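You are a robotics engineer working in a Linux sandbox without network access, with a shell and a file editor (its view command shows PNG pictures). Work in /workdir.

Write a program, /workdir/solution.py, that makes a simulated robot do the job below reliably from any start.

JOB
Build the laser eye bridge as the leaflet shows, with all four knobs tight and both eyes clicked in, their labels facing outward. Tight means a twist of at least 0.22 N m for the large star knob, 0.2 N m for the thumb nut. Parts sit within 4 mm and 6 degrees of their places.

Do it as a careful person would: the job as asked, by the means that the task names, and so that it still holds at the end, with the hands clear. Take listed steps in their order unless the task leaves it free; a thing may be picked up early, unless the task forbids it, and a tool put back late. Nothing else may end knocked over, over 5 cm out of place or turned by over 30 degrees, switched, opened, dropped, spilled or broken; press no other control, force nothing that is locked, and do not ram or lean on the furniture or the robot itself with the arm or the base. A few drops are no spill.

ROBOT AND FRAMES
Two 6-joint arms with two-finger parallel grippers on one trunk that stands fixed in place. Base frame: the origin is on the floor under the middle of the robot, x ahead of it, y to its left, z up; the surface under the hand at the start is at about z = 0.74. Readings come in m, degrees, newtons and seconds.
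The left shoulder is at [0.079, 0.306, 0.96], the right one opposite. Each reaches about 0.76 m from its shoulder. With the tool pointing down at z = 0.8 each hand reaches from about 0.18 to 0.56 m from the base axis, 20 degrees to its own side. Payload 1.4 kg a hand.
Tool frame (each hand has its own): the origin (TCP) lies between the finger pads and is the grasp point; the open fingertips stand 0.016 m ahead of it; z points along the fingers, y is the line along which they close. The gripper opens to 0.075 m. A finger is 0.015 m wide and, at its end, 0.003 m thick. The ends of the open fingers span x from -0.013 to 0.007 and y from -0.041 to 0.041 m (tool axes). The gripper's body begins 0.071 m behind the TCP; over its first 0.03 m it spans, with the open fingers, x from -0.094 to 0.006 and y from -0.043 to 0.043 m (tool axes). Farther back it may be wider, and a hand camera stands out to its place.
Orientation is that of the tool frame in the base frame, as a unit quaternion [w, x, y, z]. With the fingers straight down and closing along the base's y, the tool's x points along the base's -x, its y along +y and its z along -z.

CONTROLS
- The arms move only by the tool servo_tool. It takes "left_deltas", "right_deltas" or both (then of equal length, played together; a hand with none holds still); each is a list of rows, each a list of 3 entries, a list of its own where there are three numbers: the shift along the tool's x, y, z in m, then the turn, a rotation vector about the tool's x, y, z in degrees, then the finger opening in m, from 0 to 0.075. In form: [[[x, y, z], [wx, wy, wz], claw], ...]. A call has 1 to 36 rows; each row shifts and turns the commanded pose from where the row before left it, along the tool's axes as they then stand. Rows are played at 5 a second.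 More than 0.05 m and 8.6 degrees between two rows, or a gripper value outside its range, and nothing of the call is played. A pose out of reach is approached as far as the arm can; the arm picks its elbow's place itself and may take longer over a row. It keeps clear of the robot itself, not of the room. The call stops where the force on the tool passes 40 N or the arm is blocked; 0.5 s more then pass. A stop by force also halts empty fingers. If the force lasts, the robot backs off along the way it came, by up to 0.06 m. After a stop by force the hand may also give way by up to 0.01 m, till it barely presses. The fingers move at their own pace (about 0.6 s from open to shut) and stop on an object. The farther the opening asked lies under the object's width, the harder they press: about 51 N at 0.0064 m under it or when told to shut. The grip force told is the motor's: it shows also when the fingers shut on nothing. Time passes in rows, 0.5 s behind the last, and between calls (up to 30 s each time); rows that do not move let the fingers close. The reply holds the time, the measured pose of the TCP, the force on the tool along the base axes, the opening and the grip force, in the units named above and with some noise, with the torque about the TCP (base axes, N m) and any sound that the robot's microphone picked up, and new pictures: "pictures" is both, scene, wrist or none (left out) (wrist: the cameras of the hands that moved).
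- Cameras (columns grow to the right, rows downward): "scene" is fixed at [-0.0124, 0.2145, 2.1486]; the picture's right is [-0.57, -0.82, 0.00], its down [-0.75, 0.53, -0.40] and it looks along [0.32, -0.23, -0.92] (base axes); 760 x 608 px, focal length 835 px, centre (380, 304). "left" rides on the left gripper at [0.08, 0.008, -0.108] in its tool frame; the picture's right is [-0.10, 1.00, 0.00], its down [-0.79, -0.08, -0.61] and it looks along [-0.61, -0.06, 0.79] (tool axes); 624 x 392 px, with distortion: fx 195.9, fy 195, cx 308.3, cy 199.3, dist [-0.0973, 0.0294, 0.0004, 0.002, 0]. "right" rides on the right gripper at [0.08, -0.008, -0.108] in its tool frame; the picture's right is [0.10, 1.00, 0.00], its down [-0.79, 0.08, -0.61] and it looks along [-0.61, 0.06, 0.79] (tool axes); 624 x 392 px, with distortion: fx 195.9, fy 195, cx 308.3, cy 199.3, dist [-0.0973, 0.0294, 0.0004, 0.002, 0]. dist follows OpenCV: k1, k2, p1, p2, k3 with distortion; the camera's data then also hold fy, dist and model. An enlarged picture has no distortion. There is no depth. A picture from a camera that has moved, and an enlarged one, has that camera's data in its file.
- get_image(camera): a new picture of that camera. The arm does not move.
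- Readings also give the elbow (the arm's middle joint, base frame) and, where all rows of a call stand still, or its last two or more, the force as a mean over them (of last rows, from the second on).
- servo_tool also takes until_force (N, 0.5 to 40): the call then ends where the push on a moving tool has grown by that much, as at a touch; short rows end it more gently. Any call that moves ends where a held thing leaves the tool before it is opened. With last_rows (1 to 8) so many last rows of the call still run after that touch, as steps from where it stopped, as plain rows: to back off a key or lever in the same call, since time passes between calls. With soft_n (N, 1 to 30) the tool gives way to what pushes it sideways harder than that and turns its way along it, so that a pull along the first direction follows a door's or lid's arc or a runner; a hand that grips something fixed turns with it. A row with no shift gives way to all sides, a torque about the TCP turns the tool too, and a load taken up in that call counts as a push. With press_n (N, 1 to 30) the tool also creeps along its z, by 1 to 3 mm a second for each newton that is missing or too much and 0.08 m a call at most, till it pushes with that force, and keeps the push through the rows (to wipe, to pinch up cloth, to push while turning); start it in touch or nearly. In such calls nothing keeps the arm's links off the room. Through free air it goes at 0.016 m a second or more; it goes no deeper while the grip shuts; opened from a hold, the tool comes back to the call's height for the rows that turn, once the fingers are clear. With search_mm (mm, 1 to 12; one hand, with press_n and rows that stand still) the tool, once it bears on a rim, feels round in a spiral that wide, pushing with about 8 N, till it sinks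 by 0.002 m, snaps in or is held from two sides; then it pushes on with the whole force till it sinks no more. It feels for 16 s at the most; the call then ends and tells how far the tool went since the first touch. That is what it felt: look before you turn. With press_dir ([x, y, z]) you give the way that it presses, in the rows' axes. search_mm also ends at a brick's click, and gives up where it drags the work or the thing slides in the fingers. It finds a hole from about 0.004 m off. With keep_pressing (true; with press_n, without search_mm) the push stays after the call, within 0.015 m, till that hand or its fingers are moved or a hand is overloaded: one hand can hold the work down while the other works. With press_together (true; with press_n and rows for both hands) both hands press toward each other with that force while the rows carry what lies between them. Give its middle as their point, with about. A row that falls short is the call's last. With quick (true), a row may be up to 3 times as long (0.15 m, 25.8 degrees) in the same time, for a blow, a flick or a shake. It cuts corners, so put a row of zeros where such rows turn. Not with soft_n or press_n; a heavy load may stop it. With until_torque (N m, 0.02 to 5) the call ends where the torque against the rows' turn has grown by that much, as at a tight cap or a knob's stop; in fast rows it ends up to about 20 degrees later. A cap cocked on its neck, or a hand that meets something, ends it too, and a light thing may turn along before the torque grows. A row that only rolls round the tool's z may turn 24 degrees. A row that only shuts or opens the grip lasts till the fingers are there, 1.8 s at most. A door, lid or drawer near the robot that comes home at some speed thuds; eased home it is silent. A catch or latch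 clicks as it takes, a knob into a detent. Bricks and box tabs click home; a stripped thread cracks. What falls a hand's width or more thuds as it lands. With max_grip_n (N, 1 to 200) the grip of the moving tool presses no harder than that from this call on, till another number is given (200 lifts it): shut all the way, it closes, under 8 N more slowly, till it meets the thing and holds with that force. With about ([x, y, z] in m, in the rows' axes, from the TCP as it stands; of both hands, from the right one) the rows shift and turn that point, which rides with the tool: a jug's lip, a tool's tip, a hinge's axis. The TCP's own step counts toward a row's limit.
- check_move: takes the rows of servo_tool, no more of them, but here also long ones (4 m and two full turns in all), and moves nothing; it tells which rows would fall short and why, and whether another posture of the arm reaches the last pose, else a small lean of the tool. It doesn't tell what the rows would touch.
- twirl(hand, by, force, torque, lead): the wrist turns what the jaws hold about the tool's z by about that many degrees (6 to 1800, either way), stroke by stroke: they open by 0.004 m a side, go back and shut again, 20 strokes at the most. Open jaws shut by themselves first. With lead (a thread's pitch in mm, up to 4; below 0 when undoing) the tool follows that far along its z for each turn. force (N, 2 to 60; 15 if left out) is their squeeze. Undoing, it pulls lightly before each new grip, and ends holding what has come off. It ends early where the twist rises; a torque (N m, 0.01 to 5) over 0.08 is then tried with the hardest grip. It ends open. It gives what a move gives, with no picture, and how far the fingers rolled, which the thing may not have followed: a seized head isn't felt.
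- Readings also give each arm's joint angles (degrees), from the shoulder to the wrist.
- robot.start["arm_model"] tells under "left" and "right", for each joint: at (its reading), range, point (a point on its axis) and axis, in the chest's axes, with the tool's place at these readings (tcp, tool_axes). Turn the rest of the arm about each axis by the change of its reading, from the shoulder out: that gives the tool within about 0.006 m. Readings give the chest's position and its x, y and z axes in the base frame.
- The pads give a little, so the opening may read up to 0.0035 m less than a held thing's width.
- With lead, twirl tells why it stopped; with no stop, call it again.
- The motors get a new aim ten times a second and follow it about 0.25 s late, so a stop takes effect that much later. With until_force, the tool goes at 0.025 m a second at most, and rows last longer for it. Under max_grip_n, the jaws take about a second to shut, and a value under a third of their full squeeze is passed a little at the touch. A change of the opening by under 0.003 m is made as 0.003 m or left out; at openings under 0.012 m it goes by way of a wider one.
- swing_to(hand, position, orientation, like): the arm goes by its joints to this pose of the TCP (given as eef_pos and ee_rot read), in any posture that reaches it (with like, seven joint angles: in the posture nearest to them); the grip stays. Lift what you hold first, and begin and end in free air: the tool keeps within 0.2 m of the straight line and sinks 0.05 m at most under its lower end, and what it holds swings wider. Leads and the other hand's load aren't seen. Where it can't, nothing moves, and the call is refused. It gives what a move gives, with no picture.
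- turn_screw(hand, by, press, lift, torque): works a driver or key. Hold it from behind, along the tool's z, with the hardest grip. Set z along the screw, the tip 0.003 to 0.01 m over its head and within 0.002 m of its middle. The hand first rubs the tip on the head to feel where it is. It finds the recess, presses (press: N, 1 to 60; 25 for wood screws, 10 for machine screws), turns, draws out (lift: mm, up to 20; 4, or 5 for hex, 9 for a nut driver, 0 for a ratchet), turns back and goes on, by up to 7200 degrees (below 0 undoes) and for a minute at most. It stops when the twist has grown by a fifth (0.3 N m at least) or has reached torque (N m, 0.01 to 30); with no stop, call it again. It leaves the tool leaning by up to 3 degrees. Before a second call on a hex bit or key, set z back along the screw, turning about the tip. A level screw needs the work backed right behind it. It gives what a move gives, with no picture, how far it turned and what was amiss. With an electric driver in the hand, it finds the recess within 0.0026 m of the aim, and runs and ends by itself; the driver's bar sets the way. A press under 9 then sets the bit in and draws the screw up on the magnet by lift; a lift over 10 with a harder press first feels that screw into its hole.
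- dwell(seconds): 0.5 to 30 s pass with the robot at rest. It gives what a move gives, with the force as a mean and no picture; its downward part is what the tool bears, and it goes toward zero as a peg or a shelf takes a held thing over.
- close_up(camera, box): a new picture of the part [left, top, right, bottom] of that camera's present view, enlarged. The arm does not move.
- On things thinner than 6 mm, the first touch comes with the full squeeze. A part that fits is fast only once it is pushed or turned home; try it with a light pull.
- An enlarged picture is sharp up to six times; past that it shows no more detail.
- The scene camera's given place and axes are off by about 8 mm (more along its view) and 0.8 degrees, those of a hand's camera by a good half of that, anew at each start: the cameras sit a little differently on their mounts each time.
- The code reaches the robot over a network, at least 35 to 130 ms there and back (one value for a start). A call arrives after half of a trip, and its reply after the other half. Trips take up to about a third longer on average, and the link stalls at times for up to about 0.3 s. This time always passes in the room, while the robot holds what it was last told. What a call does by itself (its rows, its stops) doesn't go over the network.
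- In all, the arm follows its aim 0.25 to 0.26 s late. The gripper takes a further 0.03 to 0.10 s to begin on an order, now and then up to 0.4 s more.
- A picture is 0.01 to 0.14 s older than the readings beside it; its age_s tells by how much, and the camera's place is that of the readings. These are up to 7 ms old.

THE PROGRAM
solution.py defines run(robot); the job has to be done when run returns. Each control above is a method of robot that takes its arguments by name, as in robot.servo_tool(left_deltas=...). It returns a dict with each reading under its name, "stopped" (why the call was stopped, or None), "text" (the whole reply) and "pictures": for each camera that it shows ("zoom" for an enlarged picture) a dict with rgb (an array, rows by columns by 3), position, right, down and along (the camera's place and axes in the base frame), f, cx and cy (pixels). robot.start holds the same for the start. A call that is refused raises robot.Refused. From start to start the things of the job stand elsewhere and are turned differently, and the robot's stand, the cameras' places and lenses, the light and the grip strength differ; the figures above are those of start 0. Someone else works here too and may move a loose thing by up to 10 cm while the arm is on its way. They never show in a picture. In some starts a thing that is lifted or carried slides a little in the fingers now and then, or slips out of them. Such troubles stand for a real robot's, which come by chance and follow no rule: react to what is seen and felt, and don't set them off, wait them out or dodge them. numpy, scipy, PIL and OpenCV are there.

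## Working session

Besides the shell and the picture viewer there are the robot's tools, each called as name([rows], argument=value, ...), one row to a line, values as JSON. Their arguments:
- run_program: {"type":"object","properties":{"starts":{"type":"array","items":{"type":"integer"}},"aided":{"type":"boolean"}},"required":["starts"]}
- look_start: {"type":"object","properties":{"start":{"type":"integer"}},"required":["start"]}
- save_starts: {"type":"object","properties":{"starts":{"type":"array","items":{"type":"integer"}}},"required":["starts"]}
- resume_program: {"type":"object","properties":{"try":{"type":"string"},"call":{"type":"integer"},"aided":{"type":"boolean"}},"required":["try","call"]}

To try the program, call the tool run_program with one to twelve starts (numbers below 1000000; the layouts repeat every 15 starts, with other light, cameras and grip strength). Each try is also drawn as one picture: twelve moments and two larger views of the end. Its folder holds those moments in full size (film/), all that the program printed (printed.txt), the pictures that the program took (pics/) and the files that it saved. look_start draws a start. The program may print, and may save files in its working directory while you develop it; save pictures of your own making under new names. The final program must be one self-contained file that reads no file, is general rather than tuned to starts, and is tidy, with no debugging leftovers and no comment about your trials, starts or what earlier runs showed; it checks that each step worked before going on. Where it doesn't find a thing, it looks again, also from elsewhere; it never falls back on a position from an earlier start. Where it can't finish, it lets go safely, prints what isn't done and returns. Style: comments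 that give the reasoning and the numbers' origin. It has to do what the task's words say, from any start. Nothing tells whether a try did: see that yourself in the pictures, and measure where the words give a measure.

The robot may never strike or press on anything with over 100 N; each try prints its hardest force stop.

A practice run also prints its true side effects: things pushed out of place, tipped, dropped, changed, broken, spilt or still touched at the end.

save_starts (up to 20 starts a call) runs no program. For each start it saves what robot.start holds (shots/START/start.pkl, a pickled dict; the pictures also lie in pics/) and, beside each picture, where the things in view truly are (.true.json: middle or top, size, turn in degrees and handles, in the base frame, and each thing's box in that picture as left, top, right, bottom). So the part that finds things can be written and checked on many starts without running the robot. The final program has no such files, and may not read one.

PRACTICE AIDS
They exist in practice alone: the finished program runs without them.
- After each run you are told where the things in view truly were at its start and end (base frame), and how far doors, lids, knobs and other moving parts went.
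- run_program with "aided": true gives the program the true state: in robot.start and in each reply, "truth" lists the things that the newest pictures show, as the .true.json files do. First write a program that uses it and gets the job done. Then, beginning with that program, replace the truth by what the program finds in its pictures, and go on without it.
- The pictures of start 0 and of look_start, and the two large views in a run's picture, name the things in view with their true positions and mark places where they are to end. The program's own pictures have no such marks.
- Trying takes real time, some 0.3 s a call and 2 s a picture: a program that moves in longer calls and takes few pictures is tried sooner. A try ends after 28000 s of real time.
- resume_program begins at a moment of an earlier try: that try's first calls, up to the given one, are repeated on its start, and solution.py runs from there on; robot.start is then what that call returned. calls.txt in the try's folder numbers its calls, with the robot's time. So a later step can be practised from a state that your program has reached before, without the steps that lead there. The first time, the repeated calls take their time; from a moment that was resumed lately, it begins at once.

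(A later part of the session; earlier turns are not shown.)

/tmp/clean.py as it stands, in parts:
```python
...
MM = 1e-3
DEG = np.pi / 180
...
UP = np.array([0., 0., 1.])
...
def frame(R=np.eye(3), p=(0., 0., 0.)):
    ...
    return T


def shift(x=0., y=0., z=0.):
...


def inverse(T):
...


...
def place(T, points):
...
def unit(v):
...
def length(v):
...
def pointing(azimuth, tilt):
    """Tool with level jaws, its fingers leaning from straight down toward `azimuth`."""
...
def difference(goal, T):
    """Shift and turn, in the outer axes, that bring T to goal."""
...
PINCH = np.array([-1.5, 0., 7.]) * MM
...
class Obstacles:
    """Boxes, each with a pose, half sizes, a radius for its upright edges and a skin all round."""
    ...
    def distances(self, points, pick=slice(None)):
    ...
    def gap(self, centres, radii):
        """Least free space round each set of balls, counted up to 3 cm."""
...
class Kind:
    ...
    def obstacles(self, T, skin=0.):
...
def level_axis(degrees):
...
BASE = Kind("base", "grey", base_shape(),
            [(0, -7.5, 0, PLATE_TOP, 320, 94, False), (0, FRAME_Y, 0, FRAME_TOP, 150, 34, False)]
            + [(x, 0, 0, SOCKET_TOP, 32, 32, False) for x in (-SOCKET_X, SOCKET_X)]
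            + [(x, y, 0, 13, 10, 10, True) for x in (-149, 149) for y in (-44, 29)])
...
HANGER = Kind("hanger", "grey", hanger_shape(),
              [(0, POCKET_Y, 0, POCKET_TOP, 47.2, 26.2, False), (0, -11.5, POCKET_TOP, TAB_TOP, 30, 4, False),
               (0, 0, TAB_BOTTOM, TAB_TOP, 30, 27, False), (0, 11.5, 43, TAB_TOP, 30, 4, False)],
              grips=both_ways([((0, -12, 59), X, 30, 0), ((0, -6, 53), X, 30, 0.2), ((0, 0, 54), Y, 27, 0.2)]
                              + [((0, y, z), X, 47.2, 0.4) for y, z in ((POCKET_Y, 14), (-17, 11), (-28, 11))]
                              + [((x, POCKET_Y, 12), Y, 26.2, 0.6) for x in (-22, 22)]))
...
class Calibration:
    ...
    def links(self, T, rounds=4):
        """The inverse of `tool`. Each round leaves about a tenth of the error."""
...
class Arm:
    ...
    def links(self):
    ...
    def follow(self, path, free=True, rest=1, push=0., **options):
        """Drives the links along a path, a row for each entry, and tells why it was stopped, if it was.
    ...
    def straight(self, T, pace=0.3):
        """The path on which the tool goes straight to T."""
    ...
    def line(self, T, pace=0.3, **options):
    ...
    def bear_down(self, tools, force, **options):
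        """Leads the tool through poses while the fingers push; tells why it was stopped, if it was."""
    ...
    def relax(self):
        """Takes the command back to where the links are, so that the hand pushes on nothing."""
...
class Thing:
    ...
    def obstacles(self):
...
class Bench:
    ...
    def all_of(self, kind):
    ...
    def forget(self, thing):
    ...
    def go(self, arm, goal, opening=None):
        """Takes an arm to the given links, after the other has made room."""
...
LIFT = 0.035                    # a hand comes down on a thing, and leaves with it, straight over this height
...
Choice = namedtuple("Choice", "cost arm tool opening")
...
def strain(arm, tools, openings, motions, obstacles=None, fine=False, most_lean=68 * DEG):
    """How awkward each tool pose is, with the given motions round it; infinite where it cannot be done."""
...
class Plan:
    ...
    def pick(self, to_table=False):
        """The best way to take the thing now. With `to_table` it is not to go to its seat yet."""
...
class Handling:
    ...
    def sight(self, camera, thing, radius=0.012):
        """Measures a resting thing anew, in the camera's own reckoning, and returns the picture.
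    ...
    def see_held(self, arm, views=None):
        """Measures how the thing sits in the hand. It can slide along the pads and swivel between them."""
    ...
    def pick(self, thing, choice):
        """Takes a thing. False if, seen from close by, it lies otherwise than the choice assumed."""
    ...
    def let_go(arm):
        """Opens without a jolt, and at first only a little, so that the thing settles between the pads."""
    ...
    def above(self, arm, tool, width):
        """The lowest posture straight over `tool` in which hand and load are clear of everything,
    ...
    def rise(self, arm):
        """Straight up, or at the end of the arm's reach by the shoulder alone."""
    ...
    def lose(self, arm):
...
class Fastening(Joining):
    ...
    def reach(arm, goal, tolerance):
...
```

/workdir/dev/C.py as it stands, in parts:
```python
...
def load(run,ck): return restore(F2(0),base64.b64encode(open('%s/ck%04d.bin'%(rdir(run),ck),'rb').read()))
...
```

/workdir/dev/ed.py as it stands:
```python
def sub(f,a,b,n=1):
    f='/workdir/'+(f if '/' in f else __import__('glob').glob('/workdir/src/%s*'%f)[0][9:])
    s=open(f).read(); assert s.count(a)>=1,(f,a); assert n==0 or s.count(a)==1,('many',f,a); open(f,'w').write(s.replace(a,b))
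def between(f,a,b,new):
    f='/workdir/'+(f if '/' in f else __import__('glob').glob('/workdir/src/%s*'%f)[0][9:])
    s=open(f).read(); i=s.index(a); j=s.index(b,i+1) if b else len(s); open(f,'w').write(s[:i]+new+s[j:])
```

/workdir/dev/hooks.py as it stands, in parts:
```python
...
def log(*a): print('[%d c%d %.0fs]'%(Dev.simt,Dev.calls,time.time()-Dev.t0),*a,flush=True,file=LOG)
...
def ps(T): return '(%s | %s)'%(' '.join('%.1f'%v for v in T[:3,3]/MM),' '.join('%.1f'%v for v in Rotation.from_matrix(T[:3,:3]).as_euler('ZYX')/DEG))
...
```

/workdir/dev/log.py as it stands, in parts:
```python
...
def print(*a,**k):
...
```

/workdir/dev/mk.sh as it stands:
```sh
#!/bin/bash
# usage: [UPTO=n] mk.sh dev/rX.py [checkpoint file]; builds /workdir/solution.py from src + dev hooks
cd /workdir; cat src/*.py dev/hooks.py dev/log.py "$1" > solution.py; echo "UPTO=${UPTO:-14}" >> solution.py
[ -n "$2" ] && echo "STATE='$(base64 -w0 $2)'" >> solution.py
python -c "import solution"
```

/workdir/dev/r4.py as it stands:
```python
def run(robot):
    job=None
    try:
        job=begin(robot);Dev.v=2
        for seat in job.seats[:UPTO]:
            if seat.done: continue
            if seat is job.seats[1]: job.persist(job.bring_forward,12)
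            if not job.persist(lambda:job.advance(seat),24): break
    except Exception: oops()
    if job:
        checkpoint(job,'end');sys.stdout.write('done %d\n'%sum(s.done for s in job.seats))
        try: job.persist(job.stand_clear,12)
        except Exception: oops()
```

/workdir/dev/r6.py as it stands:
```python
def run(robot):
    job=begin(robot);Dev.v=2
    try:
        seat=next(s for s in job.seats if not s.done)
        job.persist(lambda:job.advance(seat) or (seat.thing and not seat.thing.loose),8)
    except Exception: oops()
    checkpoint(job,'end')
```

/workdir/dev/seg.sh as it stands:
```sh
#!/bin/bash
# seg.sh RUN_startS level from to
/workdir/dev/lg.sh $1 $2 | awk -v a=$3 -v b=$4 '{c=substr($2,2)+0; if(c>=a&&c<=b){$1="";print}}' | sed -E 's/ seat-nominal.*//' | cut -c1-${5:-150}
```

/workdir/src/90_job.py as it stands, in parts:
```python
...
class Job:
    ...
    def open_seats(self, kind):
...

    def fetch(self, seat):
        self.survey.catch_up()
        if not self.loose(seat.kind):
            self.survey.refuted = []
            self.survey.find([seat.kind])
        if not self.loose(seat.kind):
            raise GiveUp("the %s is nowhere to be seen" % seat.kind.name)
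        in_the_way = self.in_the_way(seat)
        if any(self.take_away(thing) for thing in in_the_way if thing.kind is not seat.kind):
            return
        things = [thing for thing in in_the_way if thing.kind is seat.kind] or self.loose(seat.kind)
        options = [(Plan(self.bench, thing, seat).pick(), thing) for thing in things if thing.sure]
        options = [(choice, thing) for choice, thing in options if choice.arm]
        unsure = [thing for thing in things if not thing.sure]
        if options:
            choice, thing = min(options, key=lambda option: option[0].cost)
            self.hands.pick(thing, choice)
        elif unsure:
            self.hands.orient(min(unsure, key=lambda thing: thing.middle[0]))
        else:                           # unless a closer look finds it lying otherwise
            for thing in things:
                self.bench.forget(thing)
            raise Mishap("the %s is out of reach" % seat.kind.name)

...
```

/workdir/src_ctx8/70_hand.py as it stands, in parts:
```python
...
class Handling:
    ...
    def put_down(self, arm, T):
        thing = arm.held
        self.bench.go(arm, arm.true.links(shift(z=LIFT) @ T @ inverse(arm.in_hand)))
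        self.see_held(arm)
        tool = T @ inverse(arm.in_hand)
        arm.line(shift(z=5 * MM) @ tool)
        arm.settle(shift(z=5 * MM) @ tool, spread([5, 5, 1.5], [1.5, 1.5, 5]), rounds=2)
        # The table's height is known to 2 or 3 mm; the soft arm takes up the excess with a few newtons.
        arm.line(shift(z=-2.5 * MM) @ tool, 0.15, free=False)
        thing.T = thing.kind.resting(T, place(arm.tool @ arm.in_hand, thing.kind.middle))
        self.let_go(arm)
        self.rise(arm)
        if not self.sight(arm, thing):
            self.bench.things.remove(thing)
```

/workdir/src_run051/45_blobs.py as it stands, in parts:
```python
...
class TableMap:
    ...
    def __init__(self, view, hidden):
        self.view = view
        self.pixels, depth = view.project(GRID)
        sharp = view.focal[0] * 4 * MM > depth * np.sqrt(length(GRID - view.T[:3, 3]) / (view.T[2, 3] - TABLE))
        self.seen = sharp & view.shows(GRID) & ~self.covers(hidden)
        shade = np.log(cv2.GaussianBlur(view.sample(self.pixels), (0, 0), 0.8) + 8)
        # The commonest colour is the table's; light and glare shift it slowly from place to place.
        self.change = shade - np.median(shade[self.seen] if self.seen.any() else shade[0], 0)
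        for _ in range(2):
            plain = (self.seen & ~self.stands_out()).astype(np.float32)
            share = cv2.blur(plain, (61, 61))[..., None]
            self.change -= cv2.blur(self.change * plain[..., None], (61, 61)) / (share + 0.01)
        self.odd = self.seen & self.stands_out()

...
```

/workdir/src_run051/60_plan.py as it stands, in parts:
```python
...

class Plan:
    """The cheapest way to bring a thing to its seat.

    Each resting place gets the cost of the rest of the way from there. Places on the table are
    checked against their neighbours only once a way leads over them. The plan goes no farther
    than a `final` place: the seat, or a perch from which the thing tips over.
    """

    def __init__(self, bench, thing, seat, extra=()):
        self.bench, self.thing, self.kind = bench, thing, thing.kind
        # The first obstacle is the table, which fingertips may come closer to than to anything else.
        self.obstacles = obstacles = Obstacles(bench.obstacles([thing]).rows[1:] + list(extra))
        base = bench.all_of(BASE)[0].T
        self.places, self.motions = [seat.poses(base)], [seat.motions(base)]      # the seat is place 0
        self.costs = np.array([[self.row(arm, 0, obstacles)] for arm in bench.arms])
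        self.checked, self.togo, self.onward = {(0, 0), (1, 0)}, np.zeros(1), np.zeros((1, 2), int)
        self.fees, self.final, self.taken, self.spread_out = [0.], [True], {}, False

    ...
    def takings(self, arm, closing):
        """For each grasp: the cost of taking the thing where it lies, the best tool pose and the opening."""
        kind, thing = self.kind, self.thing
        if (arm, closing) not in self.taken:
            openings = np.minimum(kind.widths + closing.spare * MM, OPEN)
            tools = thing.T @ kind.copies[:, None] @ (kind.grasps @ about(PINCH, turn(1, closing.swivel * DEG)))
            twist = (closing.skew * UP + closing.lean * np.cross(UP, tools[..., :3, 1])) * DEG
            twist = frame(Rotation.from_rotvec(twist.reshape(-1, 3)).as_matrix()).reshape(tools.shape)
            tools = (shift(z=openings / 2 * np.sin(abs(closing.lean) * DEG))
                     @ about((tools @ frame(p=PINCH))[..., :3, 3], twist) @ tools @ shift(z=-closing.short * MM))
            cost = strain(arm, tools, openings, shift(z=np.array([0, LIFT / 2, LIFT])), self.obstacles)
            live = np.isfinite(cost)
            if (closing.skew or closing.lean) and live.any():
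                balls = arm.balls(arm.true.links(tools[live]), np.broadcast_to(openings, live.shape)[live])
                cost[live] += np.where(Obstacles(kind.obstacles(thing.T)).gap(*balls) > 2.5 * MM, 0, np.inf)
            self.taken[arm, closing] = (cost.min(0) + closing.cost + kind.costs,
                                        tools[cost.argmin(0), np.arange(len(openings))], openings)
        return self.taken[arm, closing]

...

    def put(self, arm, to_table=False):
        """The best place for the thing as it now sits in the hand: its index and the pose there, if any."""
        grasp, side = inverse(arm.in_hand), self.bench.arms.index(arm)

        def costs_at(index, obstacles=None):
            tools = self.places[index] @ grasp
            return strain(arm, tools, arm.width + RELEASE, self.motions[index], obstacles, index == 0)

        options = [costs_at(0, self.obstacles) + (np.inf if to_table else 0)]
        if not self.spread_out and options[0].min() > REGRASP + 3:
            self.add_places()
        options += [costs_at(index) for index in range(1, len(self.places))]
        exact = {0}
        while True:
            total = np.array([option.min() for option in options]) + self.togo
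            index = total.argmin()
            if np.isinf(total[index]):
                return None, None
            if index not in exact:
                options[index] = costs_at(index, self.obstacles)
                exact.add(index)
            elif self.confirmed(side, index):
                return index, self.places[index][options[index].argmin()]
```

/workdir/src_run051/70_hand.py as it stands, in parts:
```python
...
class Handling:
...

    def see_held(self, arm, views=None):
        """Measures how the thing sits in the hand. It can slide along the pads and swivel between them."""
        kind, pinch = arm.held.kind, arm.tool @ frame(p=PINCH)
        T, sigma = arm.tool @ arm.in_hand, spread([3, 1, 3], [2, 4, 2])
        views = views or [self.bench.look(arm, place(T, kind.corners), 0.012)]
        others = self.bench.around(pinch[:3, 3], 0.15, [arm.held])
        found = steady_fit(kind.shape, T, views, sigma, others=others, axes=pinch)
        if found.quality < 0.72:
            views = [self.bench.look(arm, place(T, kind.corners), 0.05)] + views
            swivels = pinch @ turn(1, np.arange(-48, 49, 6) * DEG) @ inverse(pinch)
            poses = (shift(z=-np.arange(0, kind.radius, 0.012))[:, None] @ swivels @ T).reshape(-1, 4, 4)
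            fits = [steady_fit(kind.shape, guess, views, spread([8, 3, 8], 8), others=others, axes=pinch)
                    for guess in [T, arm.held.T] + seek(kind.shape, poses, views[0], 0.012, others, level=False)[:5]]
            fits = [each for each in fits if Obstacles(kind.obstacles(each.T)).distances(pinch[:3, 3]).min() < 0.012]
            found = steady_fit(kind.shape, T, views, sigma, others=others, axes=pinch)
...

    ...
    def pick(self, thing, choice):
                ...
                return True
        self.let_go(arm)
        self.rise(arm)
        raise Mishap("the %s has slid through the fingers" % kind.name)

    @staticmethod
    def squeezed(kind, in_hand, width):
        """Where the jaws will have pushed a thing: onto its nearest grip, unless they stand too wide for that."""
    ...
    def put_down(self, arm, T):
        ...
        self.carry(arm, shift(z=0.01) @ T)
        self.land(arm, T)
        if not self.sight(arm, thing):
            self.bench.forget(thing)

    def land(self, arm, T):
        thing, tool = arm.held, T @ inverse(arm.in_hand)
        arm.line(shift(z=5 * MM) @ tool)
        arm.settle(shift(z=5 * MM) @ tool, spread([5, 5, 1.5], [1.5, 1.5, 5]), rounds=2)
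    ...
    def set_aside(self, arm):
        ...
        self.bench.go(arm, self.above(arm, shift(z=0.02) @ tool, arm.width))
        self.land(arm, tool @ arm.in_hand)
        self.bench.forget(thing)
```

```bash
cd /workdir && cat > /tmp/e.py <<'E'
exec(open('/workdir/dev/ed.py').read())
sub('70','''    def see_held(self, arm, views=None):
        """Measures how the thing sits in the hand. It can slide along the pads and swivel between them."""
''','''    def see_held(self, arm, views=None, adrift=0.):
        """Measures how the thing sits in the hand. It can slide down the pads and swivel between them;
        `adrift` is how far it may also have gone along the table while the jaws turned it."""
''')
sub('70','''            poses = (shift(z=-np.arange(0, kind.radius, 0.012))[:, None] @ swivels @ T).reshape(-1, 4, 4)
''','''            slides = [ahead * unit(np.cross(UP, pinch[:3, 1])) - down * UP for down in np.arange(0, kind.radius, 0.012)
                      for ahead in np.arange(-3, 4) * 8 * MM if abs(ahead) <= adrift]
            poses = (frame(p=np.array(slides))[:, None] @ swivels @ T).reshape(-1, 4, 4)
''')
sub('70','''        for _ in range(2):
            self.rise(arm)
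            self.see_held(arm)
''','''        adrift = 0.6 * kind.radius * length(difference(arm.tool @ arm.in_hand, thing.T)[3:])
        for _ in range(2):
            self.rise(arm)
            self.see_held(arm, adrift=adrift)
''')
sub('70','''        self.land(arm, T)
        if not self.sight(arm, thing):
            self.bench.forget(thing)

    def land(self, arm, T):
        thing, tool = arm.held, T @ inverse(arm.in_hand)
''','''        tool = T @ inverse(arm.in_hand)
''')
sub('70','''        self.let_go(arm)
        self.rise(arm)

    def tip_over''','''        self.let_go(arm)
        self.rise(arm)
        if not self.sight(arm, thing):
            self.bench.forget(thing)

    def tip_over''')
sub('70','''        self.land(arm, tool @ arm.in_hand)
        self.bench.forget(thing)
''','''        # It may hang lower than is thought, so it goes down in steps till the table holds the hand up.
        for height in np.arange(-2.5 * MM, arm.tool[2, 3] - tool[2, 3], 6 * MM)[::-1]:
            stopped = arm.follow(arm.straight(shift(z=height) @ tool, 0.15), free=False)
            if stopped or arm.tool[2, 3] > tool[2, 3] + height + 0.01:
                break
        self.lose(arm)
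        self.let_go(arm)
        self.rise(arm)

    def rake(self, thing, choice):
        """Drags a thing nearer, with the fingertips laid on it or over its far edge."""
        arm, assumed = choice.arm, thing.middle
        self.bench.go(arm, self.above(arm, choice.tool, choice.opening), choice.opening)
        there = self.sight(arm, thing) and length(thing.middle - assumed) < 0.012
        self.bench.forget(thing)
        if there:
            start = frame(p=thing.middle - assumed) @ choice.tool
            arm.line(start, free=False)
            arm.bear_down(rake_stroke(start, 11) @ start, 3.)
            arm.relax()
            self.rise(arm)
''')
sub('60','''            if (closing.skew or closing.lean) and live.any():
                balls = arm.balls(arm.true.links(tools[live]), np.broadcast_to(openings, live.shape)[live])
                cost[live] += np.where(Obstacles(kind.obstacles(thing.T)).gap(*balls) > 2.5 * MM, 0, np.inf)
''','''            if (closing.skew or closing.lean) and live.any():       # the open jaws clear it, and both pads meet it
                balls = arm.balls(arm.true.links(tools[live]), np.broadcast_to(openings, live.shape)[live])
                span = kind.widths / np.cos((closing.skew + closing.lean) * DEG)
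                pads = tools[..., None, :, :] @ frame(p=PINCH + np.multiply.outer(span, [-Y / 2, Y / 2]))
                meet = self.body.distances(pads[live][..., :3, 3]).min(-1).max(-1) < 5 * MM
                cost[live] += np.where(meet & (self.body.gap(*balls) > 2.5 * MM), 0, np.inf)
''')
sub('60','''        base = bench.all_of(BASE)[0].T
        self.places,''','''        self.body, base = Obstacles(thing.obstacles()), bench.all_of(BASE)[0].T
        self.places,''')
sub('60','''class Plan:
''','''def rake_stroke(tool, count):
    """Level shifts that draw a leaning tool back by 7 cm."""
    return frame(p=np.outer(np.linspace(0, -0.07, count), unit(tool[:3, 2] * [1, 1, 0])))


class Plan:
''')
sub('60','''    def put(self, arm, to_table=False):''','''    def raking(self):
        """For a thing that cannot be taken: where the fingertips come down on it, as far over it as they reach."""
        best, radius, opening = Choice(np.inf, None, None, None), self.kind.radius, 12 * MM
        beyond, heights = np.arange(-radius, radius + 0.01, 4 * MM), np.arange(0, radius + 0.01, 1.5 * MM)
        for arm, heading, tilt in itertools.product(self.bench.arms, range(-90, 91, 15), range(30, 61, 10)):
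            hand = frame(p=self.thing.middle) @ pointing(heading * DEG, tilt * DEG) @ frame(p=-PINCH)
            stroke = rake_stroke(hand, 5)
            if self.obstacles.gap(np.vstack([place(T, self.kind.balls) for T in stroke[1:] @ self.thing.T]), 0) < MM:
                continue
            tools = shift(z=heights)[:, None] @ frame(p=np.outer(beyond, level_axis(heading))) @ hand
            balls = place(hand, arm.centres + np.outer(arm.opens * opening, Y)) + (tools - hand)[..., None, :3, 3]
            touching = self.body.gap(balls, arm.radii) < 0
            tools = tools[np.minimum(touching.sum(0), len(heights) - 1), np.arange(len(beyond))]
            costs = strain(arm, tools, opening, np.vstack([stroke, shift(z=LIFT) @ stroke]), self.obstacles)
            costs = np.where(touching.any(0), costs - 200 * beyond, np.inf)
            if costs.min() < best.cost:
                best = Choice(costs.min(), arm, tools[costs.argmin()], opening)
        return best

    def put(self, arm, to_table=False):''')
sub('90','''        else:                           # unless a closer look finds it lying otherwise
            for thing in things:
''','''        elif not any(self.draw_near(thing) for thing in things):
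            for thing in things:        # unless a closer look finds it lying otherwise
''')
sub('90','''    def fetch(self, seat):''','''    def draw_near(self, thing):
        """Drags a thing out of a place where it cannot be taken; False if no hand can."""
        choice = Plan(self.bench, thing, self.open_seats(thing.kind)[0]).raking()
        if choice.arm:
            self.hands.rake(thing, choice)
        return bool(choice.arm)

    def fetch(self, seat):''')
E
python /tmp/e.py && cat dev/S.py | head -20 && timeout 560 python dev/t57.py 051 050
```

```text
import os;os.environ["OMP_NUM_THREADS"]=os.environ["OPENBLAS_NUM_THREADS"]="1"
import glob,sys,pickle,time,json
for f in sorted(glob.glob('/workdir/src/*.py')): exec(compile(open(f).read(),f,'exec'))
sys.path.insert(0,'/workdir/dev')
from u import sheet
np.set_printoptions(suppress=True,precision=2,linewidth=200)
def draw(v,items,scale=1,others=(),col=(255,255,0),im=None):
    if im is None: im=cv2.resize(v.image.astype(np.uint8),None,fx=scale,fy=scale,interpolation=cv2.INTER_CUBIC)
    for sh,T in items:
        for p in outline(sh,T,v,others,3.5).pixels: cv2.circle(im,tuple(np.round(((p+.5)*scale-.5)*16).astype(int).tolist()),8,col,-1,cv2.LINE_AA,4)
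    return im
def shot(st): return pickle.load(open('/workdir/shots/%d/start.pkl'%st,'rb'))
def truth(st):
    S={}
    for f in glob.glob('/workdir/shots/%d/pics/*.true.json'%st):
        J=json.load(open(f));J=J if isinstance(J,list) else J.get('things',J)
        for t in J: S[(t['name'],tuple(t['centre']))]=t
    return list(S.values())
class Fake:
    def __init__(s,st): s.start=shot(st)
051_start102 1187 laser eye [270. 158. 761.] 9.3 35 37 -> 9.3 35 37
051_start104 77 reflector strip [ 710. -537.  749.] 11.1 40 44 -> 11.1 40 44
051_start92 1334 laser eye [ 236. -170.  750.] 11.3 35 60 -> 11.3 35 60
051_start93 822 hanger [ 737. -187.  759.] 14.2 65 50 -> 14.2 65 50
051_start96 82 reflector strip [ 674. -461.  747.] 16.6 50 69 -> 16.6 50 69
051_start98 1298 laser eye [ 756. -321.  746.] 13.8 52 54 -> 13.8 52 54
050_start81 82 reflector strip [ 676. -446.  749.] 16.3 50 69 -> 16.3 50 69
050_start81 706 hanger [ 753. -314.  759.] 11.5 65 50 -> 11.5 65 50
050_start90 1148 laser eye [ 418. -273.  749.] 12.8 50 70 -> 12.8 50 70
050_start91 242 spacer [725. 261. 749.] 13.0 52 37 -> 13.0 52 37
050_start91 1212 laser eye [ 348. -249.  749.] 10.4 50 60 -> 10.4 50 60
```

```bash
cd /workdir && cat > dev/t58.py <<'E'
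exec(open('/workdir/dev/C.py').read())
for ck in (856,876,890):
    job=load('051_start93',ck);th=job.bench.lost[-1];job.bench.things.append(th)
    t=time.time();P=Plan(job.bench,th,job.open_seats(HANGER)[0]);c=P.pick();r=P.raking()
    print(ck,th.middle/MM,'pick',c.cost,'rake',r.cost,r.arm and (r.arm.name,ps(r.tool),(place(r.tool,PINCH)-th.middle)/MM,r.arm.true.links(r.tool)/DEG),time.time()-t)
E
timeout 300 python dev/t58.py; timeout 250 python dev/t57.py 039 042 046
```

```text
856 [ 714.72 -219.02  756.74] pick 17.349421334630975 rake -4.544040534020809 ('right', '(744.6 -219.0 775.4 | 180.0 60.0 180.0)', array([36.69,  0.  , 16.5 ]), array([ 8.19, 73.26, 53.88, -8.12,  6.3 ,  5.27])) 5.075883150100708
876 [ 737.68 -213.68  757.21] pick inf rake -1.5813721439613282 ('right', '(763.6 -213.7 777.4 | 180.0 60.0 180.0)', array([32.69,  0.  , 18.  ]), array([ 8.44, 80.49, 38.34,  0.21,  6.52,  5.4 ])) 2.0325303077697754
890 [ 736.65 -212.05  756.1 ] pick inf rake -1.7284304118433536 ('right', '(762.5 -212.0 777.8 | 180.0 60.0 180.0)', array([32.69,  0.  , 19.5 ]), array([ 8.62, 80.05, 39.15, -0.15,  6.67,  5.49])) 2.033342123031616
039_start50 1135 laser eye [338. -76. 749.] 12.2 31 60 -> 12.2 31 60
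039_start51 81 reflector strip [ 671. -456.  748.] 16.5 50 69 -> 16.5 50 69
039_start51 865 hanger [ 749. -326.  760.] 11.6 65 50 -> 11.6 65 50
039_start53 1249 laser eye [ 756. -321.  747.] 12.4 50 60 -> 12.4 50 60
039_start60 1103 laser eye [ 421. -267.  750.] 12.8 50 70 -> 12.8 50 70
039_start61 252 spacer [721. 259. 749.] 13.0 52 37 -> 13.0 52 37
039_start61 1151 laser eye [ 346. -253.  750.] 10.3 50 60 -> 10.3 50 60
039_start62 1093 laser eye [ 222. -180.  750.] 11.3 35 60 -> 11.3 35 60
039_start63 681 hanger [ 740. -192.  759.] 13.9 65 50 -> 13.9 65 50
039_start63 1152 laser eye [ 513. -423.  750.] 12.9 36 70 -> 12.9 36 70
039_start63 1230 laser eye [ 619. -464.  751.] 13.3 50 75 -> 13.3 50 75
042_start65 1164 laser eye [344. -64. 749.] 13.2 32 54 -> 13.2 32 54
042_start66 108 post [457. -19. 749.] 16.8 25 35 -> 18.3 25 33
042_start66 117 laser eye [470.  -2. 748.] 13.1 11 54 -> 13.1 11 54
042_start66 144 reflector strip [ 677. -446.  748.] 16.5 50 69 -> 16.5 50 69
042_start66 850 hanger [ 752. -317.  760.] 11.5 65 50 -> 11.5 65 50
042_start70 1206 laser eye [ 216. -126.  751.] 11.5 35 60 -> 11.5 35 60
046_start72 663 star knob [558. 229. 757.] 9.6 15 55 -> 9.6 15 55
046_start76 256 spacer [732. 271. 749.] 14.2 51 37 -> 14.2 51 37
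046_start76 1114 laser eye [ 362. -244.  748.] 10.4 50 60 -> 10.4 50 60
046_start77 1143 laser eye [ 239. -174.  750.] 11.5 35 60 -> 11.5 35 60
```

```bash
cd /workdir && cat > /tmp/e.py <<'E'
exec(open('/workdir/dev/ed.py').read())
sub('70','''        there = self.sight(arm, thing) and length(thing.middle - assumed) < 0.012
        self.bench.forget(thing)
        if there:
            start = frame(p=thing.middle - assumed) @ choice.tool
            arm.line(start, free=False)
            arm.bear_down(rake_stroke(start, 11) @ start, 3.)
            arm.relax()
            self.rise(arm)
''','''        if self.sight(arm, thing) and length(thing.middle - assumed) < 0.012:
            start, stroke = frame(p=thing.middle - assumed) @ choice.tool, rake_stroke(choice.tool, 15)
            arm.line(start, free=False)
            arm.bear_down(stroke @ start, 3.)           # ten times a small part's weight
            thing.T = stroke[-1] @ thing.T
            arm.relax()
            self.rise(arm)
        self.bench.forget(thing)
''')
E
python /tmp/e.py; sed -i 's/,8)/,16)/' dev/r6.py; dev/mk.sh dev/r6.py runs/051_start93/ck0876.bin; sed -n 874,878p runs/051_start93/calls.txt | cut -c1-100
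```

```text
874 1538.3 s servo_tool
875 1540.1 s servo_tool
876 1541.6 s dwell
877 1541.7 s get_image
878 1541.8 s close_up
```

resume_program(try="051_start93", call=876)

```text
start 93: the program ran to its end; ended at 1848 s after 169 calls; force stops 0; side effects: none; picture: runs/052_start93/film.png
truly, at the start (base frame, m): cross bar middle [0.628, -0.046, 0.754], turned 86.0 degrees; bridge post middle [0.63, 0.37, 0.823], turned -90.0 degrees; height spacer middle [0.396, 0.048, 0.749], turned 169.0 degrees; sensor hanger middle [0.735, -0.189, 0.769], turned 142.0 degrees; bridge post middle [0.63, 0.31, 0.823], turned -90.0 degrees; height spacer middle [0.531, 0.45, 0.749], turned -49.0 degrees; sensor hanger middle [0.421, -0.384, 0.769], turned 2.0 degrees; reflector strip middle [0.52, -0.203, 0.748], turned 162.0 degrees; large star knob middle [0.438, 0.19, 0.753], turned 134.0 degrees; thumb nut middle [0.373, 0.35, 0.753], turned -90.0 degrees; laser eye middle [0.622, -0.456, 0.748], turned -18.0 degrees; large star knob middle [0.607, 0.185, 0.753], turned 132.0 degrees; thumb nut middle [0.372, 0.395, 0.753], turned 167.0 degrees; laser eye middle [0.516, -0.415, 0.748], turned 144.0 degrees
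truly, at the end (base frame, m): cross bar middle [0.505, 0.049, 0.893], turned 90.0 degrees; bridge post middle [0.505, 0.175, 0.827], turned -92.0 degrees; height spacer middle [0.505, -0.075, 0.87], turned 138.0 degrees; sensor hanger middle [0.495, 0.093, 0.87], turned -90.0 degrees; bridge post middle [0.505, -0.075, 0.827], turned 179.0 degrees; height spacer middle [0.505, 0.174, 0.87], turned -91.0 degrees; sensor hanger middle [0.495, 0.004, 0.87], turned -90.0 degrees; reflector strip middle [0.482, 0.05, 0.756], turned -90.0 degrees; large star knob middle [0.505, -0.075, 0.908], turned 103.0 degrees; thumb nut middle [0.373, 0.35, 0.753], turned -90.0 degrees; laser eye middle [0.622, -0.456, 0.748], turned -18.0 degrees; thumb nut middle [0.372, 0.395, 0.753], turned 167.0 degrees; laser eye middle [0.516, -0.415, 0.748], turned 144.0 degrees; leaflet middle [0.798, 0.095, 0.873], turned -85.0 degrees
```

```bash
cd /workdir && dev/seg.sh 052_start93 2 876 1100 150 | grep -v "^ c[0-9]* fit\|settle\|bear 2.5\| line \|grip\|checkpoint" | head -50; dev/mk.sh dev/r6.py runs/051_start96/ck0081.bin
```

```text
 c880 scan scene
 c881 go right [-52. 5. 97. 69. -1. -7.] err [-0.23 0.22 -0.43 -0.39 -0.29 -0.41] 26s
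 c886 scan scene
 c887 go right [ 15. 55. 59. 37. 8. -75.] err [-0.14 -0.36 0.87 0. 0.08 0.17] 27s
 c889 scan right +hanger [ 737. -212. 756.] up[-0. -0.9 0.5]
 c891 go right [ 9. 76. 40. 3. 7. 6.] err [-0.02 -0.08 -0.08 0.16 -0.23 -0.12] 9s
 c894 bear 3.0 err [-5.24 -2.08 -8.45 | -0.31 1.38 0.09] F [5.2, 0.1, 0.4] tw 0.05 w 12.0
 c901 scan scene
 c902 go right [-52. 5. 97. 69. -1. -7.] err [-0.22 -0.8 0.03 0.07 -0.19 -0.04] 26s
 c907 scan scene
 c909 go right [ 11. 56. 61. 25. 0. -52.] err [ 0.22 -0.09 0.66 -0.45 0.3 0.25] 28s
 c911 scan right +hanger [ 670. -206. 756.] up[-0. -0.9 0.5]
 c911 PICK hanger [ 669.55 -206.4 756.07] right cost 18.4 tilt 48 open 75 pinch [ 0. -28. 11.]
 c912 go right [18. 73. 37. 39. 39. 51.] err [ 0.09 -0.16 0.5 -0.35 0.01 -0. ] 8s
 c920 PRINT Step not done, as the fingers have missed the hanger; trying again.
 c926 scan scene +hanger [ 642. -220. 756.] up[-0. -0.9 0.5]
 c926 PICK hanger [ 641.69 -220.01 755.88] right cost 8.4 tilt 47 open 48 pinch [ 0. -12. 59.]
 c928 go right [ -3. 51. 79. 15. -36. -40.] err [ 0.12 0.26 -0.59 0.42 0.31 0.21] 30s
 c938 picked True moved [0.28 -0.48 0.93 | -0.23 0.28 -0.26] in hand pinch [ -0.14 -12.28 58.29]
 c938 PUT hanger (290.0 -117.7 740.0 | 180.0 0.0 0.0)
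 c939 go right [ 50. 30. 102. 58. 8. -38.] err [-0.01 0.29 -0.22 0.04 -0.07 0.11] 8s
 c948 put True [0.19 0.00 -0.12 | -0.51 -0.04 0.09]
 c949 scan scene
 c949 PICK hanger [290.14 -99.82 759.71] left cost 3.0 tilt 46 open 65 pinch [ -0. -22.5 14. ]
 c950 go right [-52. 5. 97. 69. -1. -7.] err [-0.31 -0.72 -0. 0.38 0.07 -0.29] 6s
 c952 go left [-51. 33. 118. -6. 27. 26.] err [-0.3 0.54 -0.79 0.33 0.49 -0.96] 14s
 c962 picked True moved [2.69 -1.19 0.28 | 0.64 0.27 -0.21] in hand pinch [ -0.01 -21.67 15.56]
 c963 go left [-31. 17. 103. 21. -21. -26.] err [ 0.11 -0.19 0.57 0.44 0.32 -0.22] 4s
 c967 measure: part-home [-8.55 0.10 24.11 | 0.13 0.21 -0.26] depth 12.5
 c971 measure: part-home [-0.83 1.43 15.62 | -0.32 -0.36 0.44] depth 12.5
 c974 measure: part-home [-0.54 -0.56 15.63 | -0.25 2.19 -0.11] depth 12.5
 c978 measure: part-home [-1.68 -0.82 17.45 | -0.31 0.09 -0.35] depth 12.5
 c983 measure: part-home [-1.07 -0.32 17.49 | -0.23 -0.28 -0.40] depth 12.5
 c987 measure: part-home [-0.39 -0.11 11.82 | 0.54 0.02 -0.56] depth 12.5
 c994 feel [-0.76 0.16 -0.42 | 0.51 0.11 0.08]
 c996 measure: part-home [-0.31 -0.38 11.75 | 1.07 0.10 -0.37] depth 12.5
 c999 measure: part-home [-0.80 0.08 23.58 | 1.31 0.12 -0.78] depth 12.5
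 c1003 measure: part-home [-1.46 -0.67 16.10 | -0.05 -0.29 -0.38] depth 12.5
 c1006 measure: part-home [-1.44 -0.77 16.61 | -0.30 -0.53 -0.02] depth 12.5
 c1017 measure: part-home [-0.90 0.39 17.23 | -0.19 -3.77 1.17] depth 12.5
 c1023 measure: part-home [-1.58 0.07 17.69 | 0.50 -1.24 0.87] depth 12.5
 c1028 measure: part-home [1.02 -0.06 10.74 | 0.82 -0.63 0.99] depth 12.5
 c1035 feel [-2.14 0.74 -10.10 | 0.02 1.68 -0.59]
 c1037 measure: part-home [1.06 0.41 0.51 | 0.98 1.54 0.38] depth 12.5
 c1044 gauge hanger -0.1 [0.60 -1.61 -0.56 | 0.28 0.61 0.69]
```

resume_program(try="051_start96", call=81)

```text
start 96: the program ran to its end; ended at 274 s after 66 calls; force stops 0; side effects: none; picture: runs/053_start96/film.png
truly, at the start (base frame, m): cross bar middle [0.619, -0.233, 0.754], turned -87.0 degrees; bridge post middle [0.63, 0.27, 0.823], turned -90.0 degrees; height spacer middle [0.408, -0.043, 0.749], turned 44.0 degrees; sensor hanger middle [0.756, -0.32, 0.769], turned -125.0 degrees; bridge post middle [0.63, 0.21, 0.823], turned -90.0 degrees; height spacer middle [0.672, 0.084, 0.749], turned 17.0 degrees; sensor hanger middle [0.362, -0.464, 0.769], turned -42.0 degrees; reflector strip middle [0.675, -0.447, 0.748], turned -81.0 degrees; large star knob middle [0.436, 0.423, 0.753], turned 68.0 degrees; thumb nut middle [0.283, 0.147, 0.753], turned 177.0 degrees; laser eye middle [0.47, -0.495, 0.748], turned 70.0 degrees; large star knob middle [0.597, 0.076, 0.753], turned 16.0 degrees; thumb nut middle [0.551, 0.28, 0.753], turned -154.0 degrees; laser eye middle [0.545, -0.31, 0.748], turned -12.0 degrees
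truly, at the end (base frame, m): cross bar middle [0.619, -0.233, 0.754], turned -87.0 degrees; bridge post middle [0.63, 0.27, 0.823], turned -90.0 degrees; height spacer middle [0.408, -0.043, 0.749], turned 44.0 degrees; sensor hanger middle [0.756, -0.32, 0.769], turned -125.0 degrees; bridge post middle [0.63, 0.21, 0.823], turned -90.0 degrees; height spacer middle [0.672, 0.084, 0.749], turned 17.0 degrees; sensor hanger middle [0.362, -0.464, 0.769], turned -42.0 degrees; reflector strip middle [0.483, -0.05, 0.756], turned 90.0 degrees; large star knob middle [0.436, 0.423, 0.753], turned 68.0 degrees; thumb nut middle [0.283, 0.147, 0.753], turned 177.0 degrees; laser eye middle [0.47, -0.495, 0.748], turned 70.0 degrees; large star knob middle [0.597, 0.076, 0.753], turned 16.0 degrees; thumb nut middle [0.551, 0.28, 0.753], turned -154.0 degrees; laser eye middle [0.545, -0.31, 0.748], turned -12.0 degrees; leaflet middle [0.846, -0.042, 0.873], turned -87.0 degrees
```

```bash
cd /workdir && cat src/75_join.py; dev/seg.sh 053_start96 2 81 160 150 | grep "PICK\|picked\|PUT\|PRINT\|ASIDE"
```

```text
# ----------------------------------------------------------------------------------------------
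# Joining a held part to the bridge
# ----------------------------------------------------------------------------------------------

HOVER = 4 * MM                  # the gap at which a part is lined up
TOUCH = 2.5                     # newtons with which a part is slid over its seat or started on its thread
# Where such a slide leads, along and across the line of sight. The part trails it by some 4 mm.
SWEEP = np.array([(6, 0), (-6.5, 0), (6, 1.5), (-6.5, -1.5), (-1, 5.5), (-1, -5.5), (0, 0)]) * MM
BITE = 8 * MM                   # how far past the rim a part is sent at first; on the rim that makes 1 or 2 N
PULL = 7 * MM                   # how far a knob is led up to try it; much more would lift the post from its socket


class Joining(Handling):
    def nominal(self, seat):
        return self.bench.all_of(BASE)[0].T @ seat.local

    def see_seat(self, arm, seat, views, part):
        """The seat's pose in the arm's own reckoning, from the outlines of what is built there, or None."""
        bench, nominal = self.bench, self.nominal(seat)
        reach = 0.025 if seat.kind is EYE else 0.09
        built = [thing for thing in bench.things if not thing.loose and thing.kind in seat.supports
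                 and Obstacles(thing.kind.obstacles(thing.T)).distances(place(nominal, seat.marks)).min() < reach]
        axes = frame(p=place(nominal, seat.marks.mean(0) + seat.depth * UP))
        shape = Shape()
        for thing in built:
            shape.add(thing.kind.shape, inverse(nominal) @ thing.T)
        others = bench.around(nominal[:3, 3], 0.15, built + [arm.held, seat.thing]) + [(seat.kind.shape, part)]
        # The calibration is good to a millimetre or two, and knows the tilt better than any picture.
        # Only a hanger can stand askew: it has play round its stud, and the posts in their sockets.
        sigma = spread(1.5, [0.5, 0.5, 2] if seat.kind is EYE else [0.05, 0.05, 0.4])
        found = steady_fit(shape, nominal, views, sigma, others=others, axes=axes)
        if found.quality < FOUND - 0.2:          # bright metal and threads show their edges poorly
            return None
        if seat.screwed:                # a post's stud has play in the bar
            stud = fit(stud_shape(1, seat.depth / MM), found.T, views, spread([0.4, 0.4, 0.1], 0.05), SHORT_REACH,
                       others, axes)
            found = stud if stud.quality > FAINT and stud.support > 20 else found
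        return found.T

    def views_of(self, arm, seat, part):
        """One picture of the part and its seat, and a closer one of each place where they meet."""
        both = np.vstack([place(T, seat.kind.corners) for T in (part, self.nominal(seat))])
        meetings = place(shift(z=seat.depth) @ self.nominal(seat), seat.marks)
        return ([self.bench.look(arm, both, 0.06 if seat.kind is HANGER else 0.03)]
                + [self.bench.look(arm, [point], 0.04 if seat.guided else 0.022) for point in meetings])

    def measure(self, arm, seat, copy, known=None):
        """Measures part and seat in the same pictures, so that the camera's own error drops out.
        `known` is the seat's pose as seen a moment ago; it serves if the seat is hidden now."""
        views, thing = self.views_of(arm, seat, arm.tool @ arm.in_hand), arm.held
        self.check_hold(arm, views, 2)
        if self.votes(thing, arm.tool @ arm.in_hand, views[0])[0] < 0:
            thing.sure = False
            raise Mishap("the %s is the wrong way round" % thing.kind.name)
        seen = self.see_seat(arm, seat, views, arm.tool @ arm.in_hand)
        if seen is None and known is None:
            raise Mishap("the seat of the %s cannot be made out" % seat.kind.name)
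        return known if seen is None else seen @ copy

    def line_up(self, arm, seat, copy):
        """Brings the part to hover where a turn of the shoulder alone takes it onto its seat.
        Returns the seat's pose."""
        mark, home = frame(p=seat.marks.mean(0)), None
        for _ in range(5):
            home = self.measure(arm, seat, copy, home)
            point = arm.in_hand @ mark
            touch = arm.true.links(shift(z=seat.depth) @ home @ shift(y=-MM * seat.guided) @ inverse(arm.in_hand))
            goal = arm.true.tool(touch - HOVER * arm.dip(point)) @ point
            error = difference(goal, arm.tool @ point)
            if np.abs(error / seat.tolerance).max() < 1.2 or self.entered(arm, seat, home):
                break
            if length(error[:3]) > 4 * MM or length(error[3:]) > 2 * DEG:
                arm.line(goal @ inverse(point), 0.2)
            arm.settle(goal, seat.tolerance, point)
        return home

    @staticmethod
    def height(arm, seat, home):
        """How far the part's marks are above home, at the most."""
        return (place(arm.tool @ arm.in_hand, seat.marks) - place(home, seat.marks))[:, 2].max()

    def entered(self, arm, seat, home, leeway=0.):
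        """A knob gets no farther than the start of its thread; on the stud's tip it stands 1 to 2 mm higher."""
        off = length((place(arm.tool @ arm.in_hand, seat.marks) - place(home, seat.marks))[:, :2]).max()
        needed = -0.6 * MM if seat.screwed else min(3 * MM, seat.depth / 4)
        return seat.depth - self.height(arm, seat, home) > needed - leeway and off < 4 * MM

    @staticmethod
    def feel(arm, seat, home):
        """Slides a part about that bears on the rim, mostly along the line of sight, in which a picture tells
        least. A guided part can only be off along the bar."""
        sight = home[:3, 0] if seat.guided else unit((home[:3, 3] - arm.camera_pose[:3, 3]) * [1, 1, 0])
        across, lean = (np.zeros(3), 2 * MM * home[:3, 1]) if seat.guided else (np.cross(UP, sight), 0)
        arm.aim, start, stops = arm.links, arm.tool, SWEEP @ [sight, across] + lean
        for a, b in zip([np.zeros(3), *stops], stops):
            arm.bear_down(frame(p=np.linspace(a, b, 2 + int(length(b - a) / (2 * MM)))[1:]) @ start, TOUCH)

    @staticmethod
    def lift_off(arm, way):
        arm.aim = arm.links
        arm.line(shift(z=way) @ arm.tool, 0.15, free=False, rest=2)

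    def caught(self, arm, seat):
        """Tries a knob with a light pull. The arm gives, so its readings serve only if the pictures tell nothing."""
        start = arm.tool
        self.lift_off(arm, PULL)
        try:
            stays = self.entered(arm, seat, self.measure(arm, seat, np.eye(4)), 1.5 * MM)
        except Mishap:
            stays = arm.width > 3 * MM and arm.tool[2, 3] - start[2, 3] < 0.7 * PULL
        if stays:
            arm.line(start, 0.15, free=False)
        return stays

    def offer(self, arm, seat, copy, home):
        """One try at getting a lined-up part past the rim; returns the seat's pose if it has worked."""
        if seat.guided:
            arm.line(frame(p=3 * MM * home[:3, 1]) @ arm.tool, 0.15, free=False)
        way = max(self.height(arm, seat, home) - seat.depth + BITE, 0) * arm.dip(arm.in_hand)
        arm.nudge(way, np.linspace(0, 1, 7)[1:], free=False, rest=2)
        for search in (True,) if seat.screwed else (False, True):
            if search:
                self.feel(arm, seat, home)
            home = self.measure(arm, seat, copy, home)
            if self.entered(arm, seat, home):
                return home
        return None

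    def start_knob(self, arm, seat, copy, home):
        """One try at getting a lined-up knob onto its thread; True if it has worked."""
        def turn_by(angle, force):
            arm.aim, axis = arm.links, place(arm.tool, arm.in_hand[:3, 3])
            arm.bear_down(about(axis, turn(2, np.linspace(0, -angle, 16))) @ arm.tool, force)

        try:
            home = self.offer(arm, seat, copy, home)
        except Mishap:
            if self.caught(arm, seat):          # a thread can take at the first touch
                return True
            raise
        if home is None:
            return self.caught(arm, seat)
        turn_by(FIRST_TURN, TOUCH)
        if self.caught(arm, seat):
            return True
        turn_by(-FIRST_TURN, 0)
        return False

    def enter(self, arm, seat, T):
        """Gets the part past the rim of its seat, or a knob onto its thread. Returns the pose to leave it in."""
        copy, arrival = inverse(self.nominal(seat)) @ T, seat.motions(self.bench.all_of(BASE)[0].T)[1] @ T
        self.carry(arm, arrival)
        arm.line(arrival @ inverse(arm.in_hand))
        for _ in range(4):
            home = self.line_up(arm, seat, copy)
            if not seat.screwed:
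                home = self.offer(arm, seat, copy, home)
                if home is not None:
                    return home
                self.lift_off(arm, 0.014)
            elif self.start_knob(arm, seat, copy, home):
                return arm.tool @ arm.in_hand
        raise Mishap("the %s does not go into its seat" % seat.kind.name)

    @staticmethod
    def lower(arm, seat, home):
        """Takes the part the rest of the way."""
        if seat.kind is POST:           # held lightly, it can swivel and does not wedge
            arm.grip(arm.width - 0.5 * MM)
        arm.aim = arm.links
        arm.line(shift(z=-2 * MM) @ home @ inverse(arm.in_hand), 0.15, free=False, rest=2)

    def gauge(self, arm, seat):
        """Measures a part that was let go: how high it stands over its seat, or None if it is not upright on it."""
        thing = seat.thing
        views, others = self.views_of(arm, seat, thing.T), self.bench.around(thing.middle, 0.15, [thing])
        seen = self.see_seat(arm, seat, views, thing.T)
        if seen is None:
            return None
        home = seen @ inverse(self.nominal(seat)) @ seat.home
        guesses = shift(z=np.linspace(0, seat.depth, 2 + int(seat.depth / 0.008))) @ frame(thing.T[:3, :3], home[:3, 3])
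        guesses = sorted(guesses, key=lambda T: length(T[:3, 3] - thing.T[:3, 3]))
        fits = []
        for guess, twist in itertools.product(guesses, turns(18)[:3 if seat.screwed else 1]):
            fits.append(steady_fit(thing.kind.shape, guess @ twist, views, spread([1, 1, 2], [2, 2, 5]), others=others))
            if fits[-1].quality > SURE:
                break
        found = max(fits, key=lambda each: each.quality)
        if found.quality < FOUND or found.support < 60:         # even a spacer in plain view has 90 points of outline
            return None
        thing.T = found.T
        errors = place(found.T, seat.marks) - place(home, seat.marks)
        upright = length(errors[:, :2]).max() < 4 * MM and found.T[:3, 2] @ home[:3, 2] > np.cos(5 * DEG)
        return errors[:, 2].max() if upright else None

    def inspect(self, seat, arm=None):
        """Gauges a part from where the arm stands, and if that shows nothing, from elsewhere."""
        points = place(seat.home, seat.kind.balls[::len(seat.kind.balls) // 12])
        toward = unit(UP - 2 * X)           # from the side, where heights show best
        for arm in itertools.chain([arm] if arm else [], self.bench.vantages(points, toward, [seat.thing], 2)):
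            height = self.gauge(arm, seat)
            if arm.width < OPEN - 3 * MM:
                self.rise(arm)
            if height is not None:
                return height
        return None

    def join(self, arm, seat, T):
        thing = arm.held
        seat.offered, seat.home = thing, T
        thing.T = self.enter(arm, seat, T)
        seat.thing, seat.offered = thing, None
        for each in self.bench.arms:
            each.heard = ""
        try:
            if not seat.screwed:
                self.lower(arm, seat, thing.T)
        finally:                        # a part that has caught would pull the bridge out of its sockets
            self.let_go(arm)
        self.accept(seat, arm)

    def accept(self, seat, arm=None):
        """Checks a part that was left on its seat. If it does not sit there, it counts as loose again."""
        thing, height = seat.thing, self.inspect(seat, arm)
        if height is None or height > seat.proud:
            seat.thing = None
            raise Mishap("the %s does not sit in its place" % seat.kind.name)
        thing.T = frame(thing.T[:3, :3], seat.home[:3, 3] + height * UP) if seat.screwed else seat.home
        thing.loose, seat.done = False, not seat.screwed and seat.kind is not EYE
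 c82 PICK reflector strip [ 674.07 -460.66 747.36] right cost 16.6 tilt 50 open 69 pinch [-18. 0. 16.]
 c95 picked True moved [0.22 0.19 -0.21 | -0.11 -0.11 -0.04] in hand pinch [-7.07 -0.06 15.72]
 c95 PUT reflector strip (290.0 0.0 740.0 | -60.0 0.0 0.0)
 c97 PRINT Step not done, as the reflector strip has slid in the fingers; trying again.
 c98 PUT reflector strip (290.0 0.0 740.0 | -60.0 0.0 0.0)
 c111 PICK reflector strip [291.15 2.7 749.35] right cost 3.1 tilt 30 open 42 pinch [ 0. -0. 16.]
 c123 picked True moved [0.43 0.20 0.12 | 0.06 -0.00 -0.07] in hand pinch [ 0.56 -0.01 15.87]
```

```bash
cd /workdir && cat > dev/feels.py <<'E'
import glob,re,collections,sys
S=collections.defaultdict(list)
for d in sorted(sum((glob.glob('runs/%s_start*'%r) for r in sys.argv[1:]),[])):
    n=0;p=None
    for l in open(d+'/log.txt'):
        m=re.search(r'PICK ([a-z ]+) \[(.*?)\] (\w+) cost (\S+) tilt (\d+) open (\d+) pinch \[(.*)\]',l)
        if m: p=m
        if '  feel ' in l: n+=1
        m=re.search(r' c(\d+) .*gauge ([a-z ]+) (-?\d\S*)',l)
        if m and p:
            S[m[2]].append(n)
            if n>2: print(d[5:],m[1],m[2],n,p[3],'tilt',p[5],p[7])
            n=0;p=None
for k,v in S.items(): print(k,sorted(collections.Counter(v).items()))
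E
python dev/feels.py 039 042 050 051
```

```text
039_start51 863 hanger 3 right tilt 45  -0.  -22.5  14. 
039_start55 1142 thumb nut 5 left tilt 25  0.  0. 21.
039_start62 536 star knob 3 left tilt 30 -0. -0. 21.
050_start80 804 hanger 3 right tilt 50   0.  -22.5  14. 
050_start87 857 hanger 3 right tilt 45   0. -28.  11.
050_start89 569 reflector strip 16 right tilt 20 -0.  0. 16.
050_start91 848 hanger 4 right tilt 45  -0.  -22.5  14. 
051_start92 921 hanger 5 right tilt 17  -0. -28.  11.
051_start93 820 hanger 5 right tilt 17  -0. -28.  11.
reflector strip [(0, 40), (16, 1)]
post [(0, 80), (1, 2)]
spacer [(0, 77), (1, 5)]
cross bar [(0, 35), (1, 5), (2, 1)]
star knob [(1, 76), (2, 4), (3, 1)]
hanger [(0, 55), (1, 18), (2, 1), (3, 3), (4, 1), (5, 2)]
thumb nut [(1, 71), (2, 6), (5, 1)]
laser eye [(0, 67), (1, 11)]
```

```bash
cd /workdir && python dev/build.py && dev/mk.sh dev/r4.py && rm -rf src_run054 && cp -r src src_run054; df -h /workdir | tail -1; du -sh runs
```

```text
unused []
2900 lines
/dev/vda        252G   17G   65G  21% /
12G	runs
```

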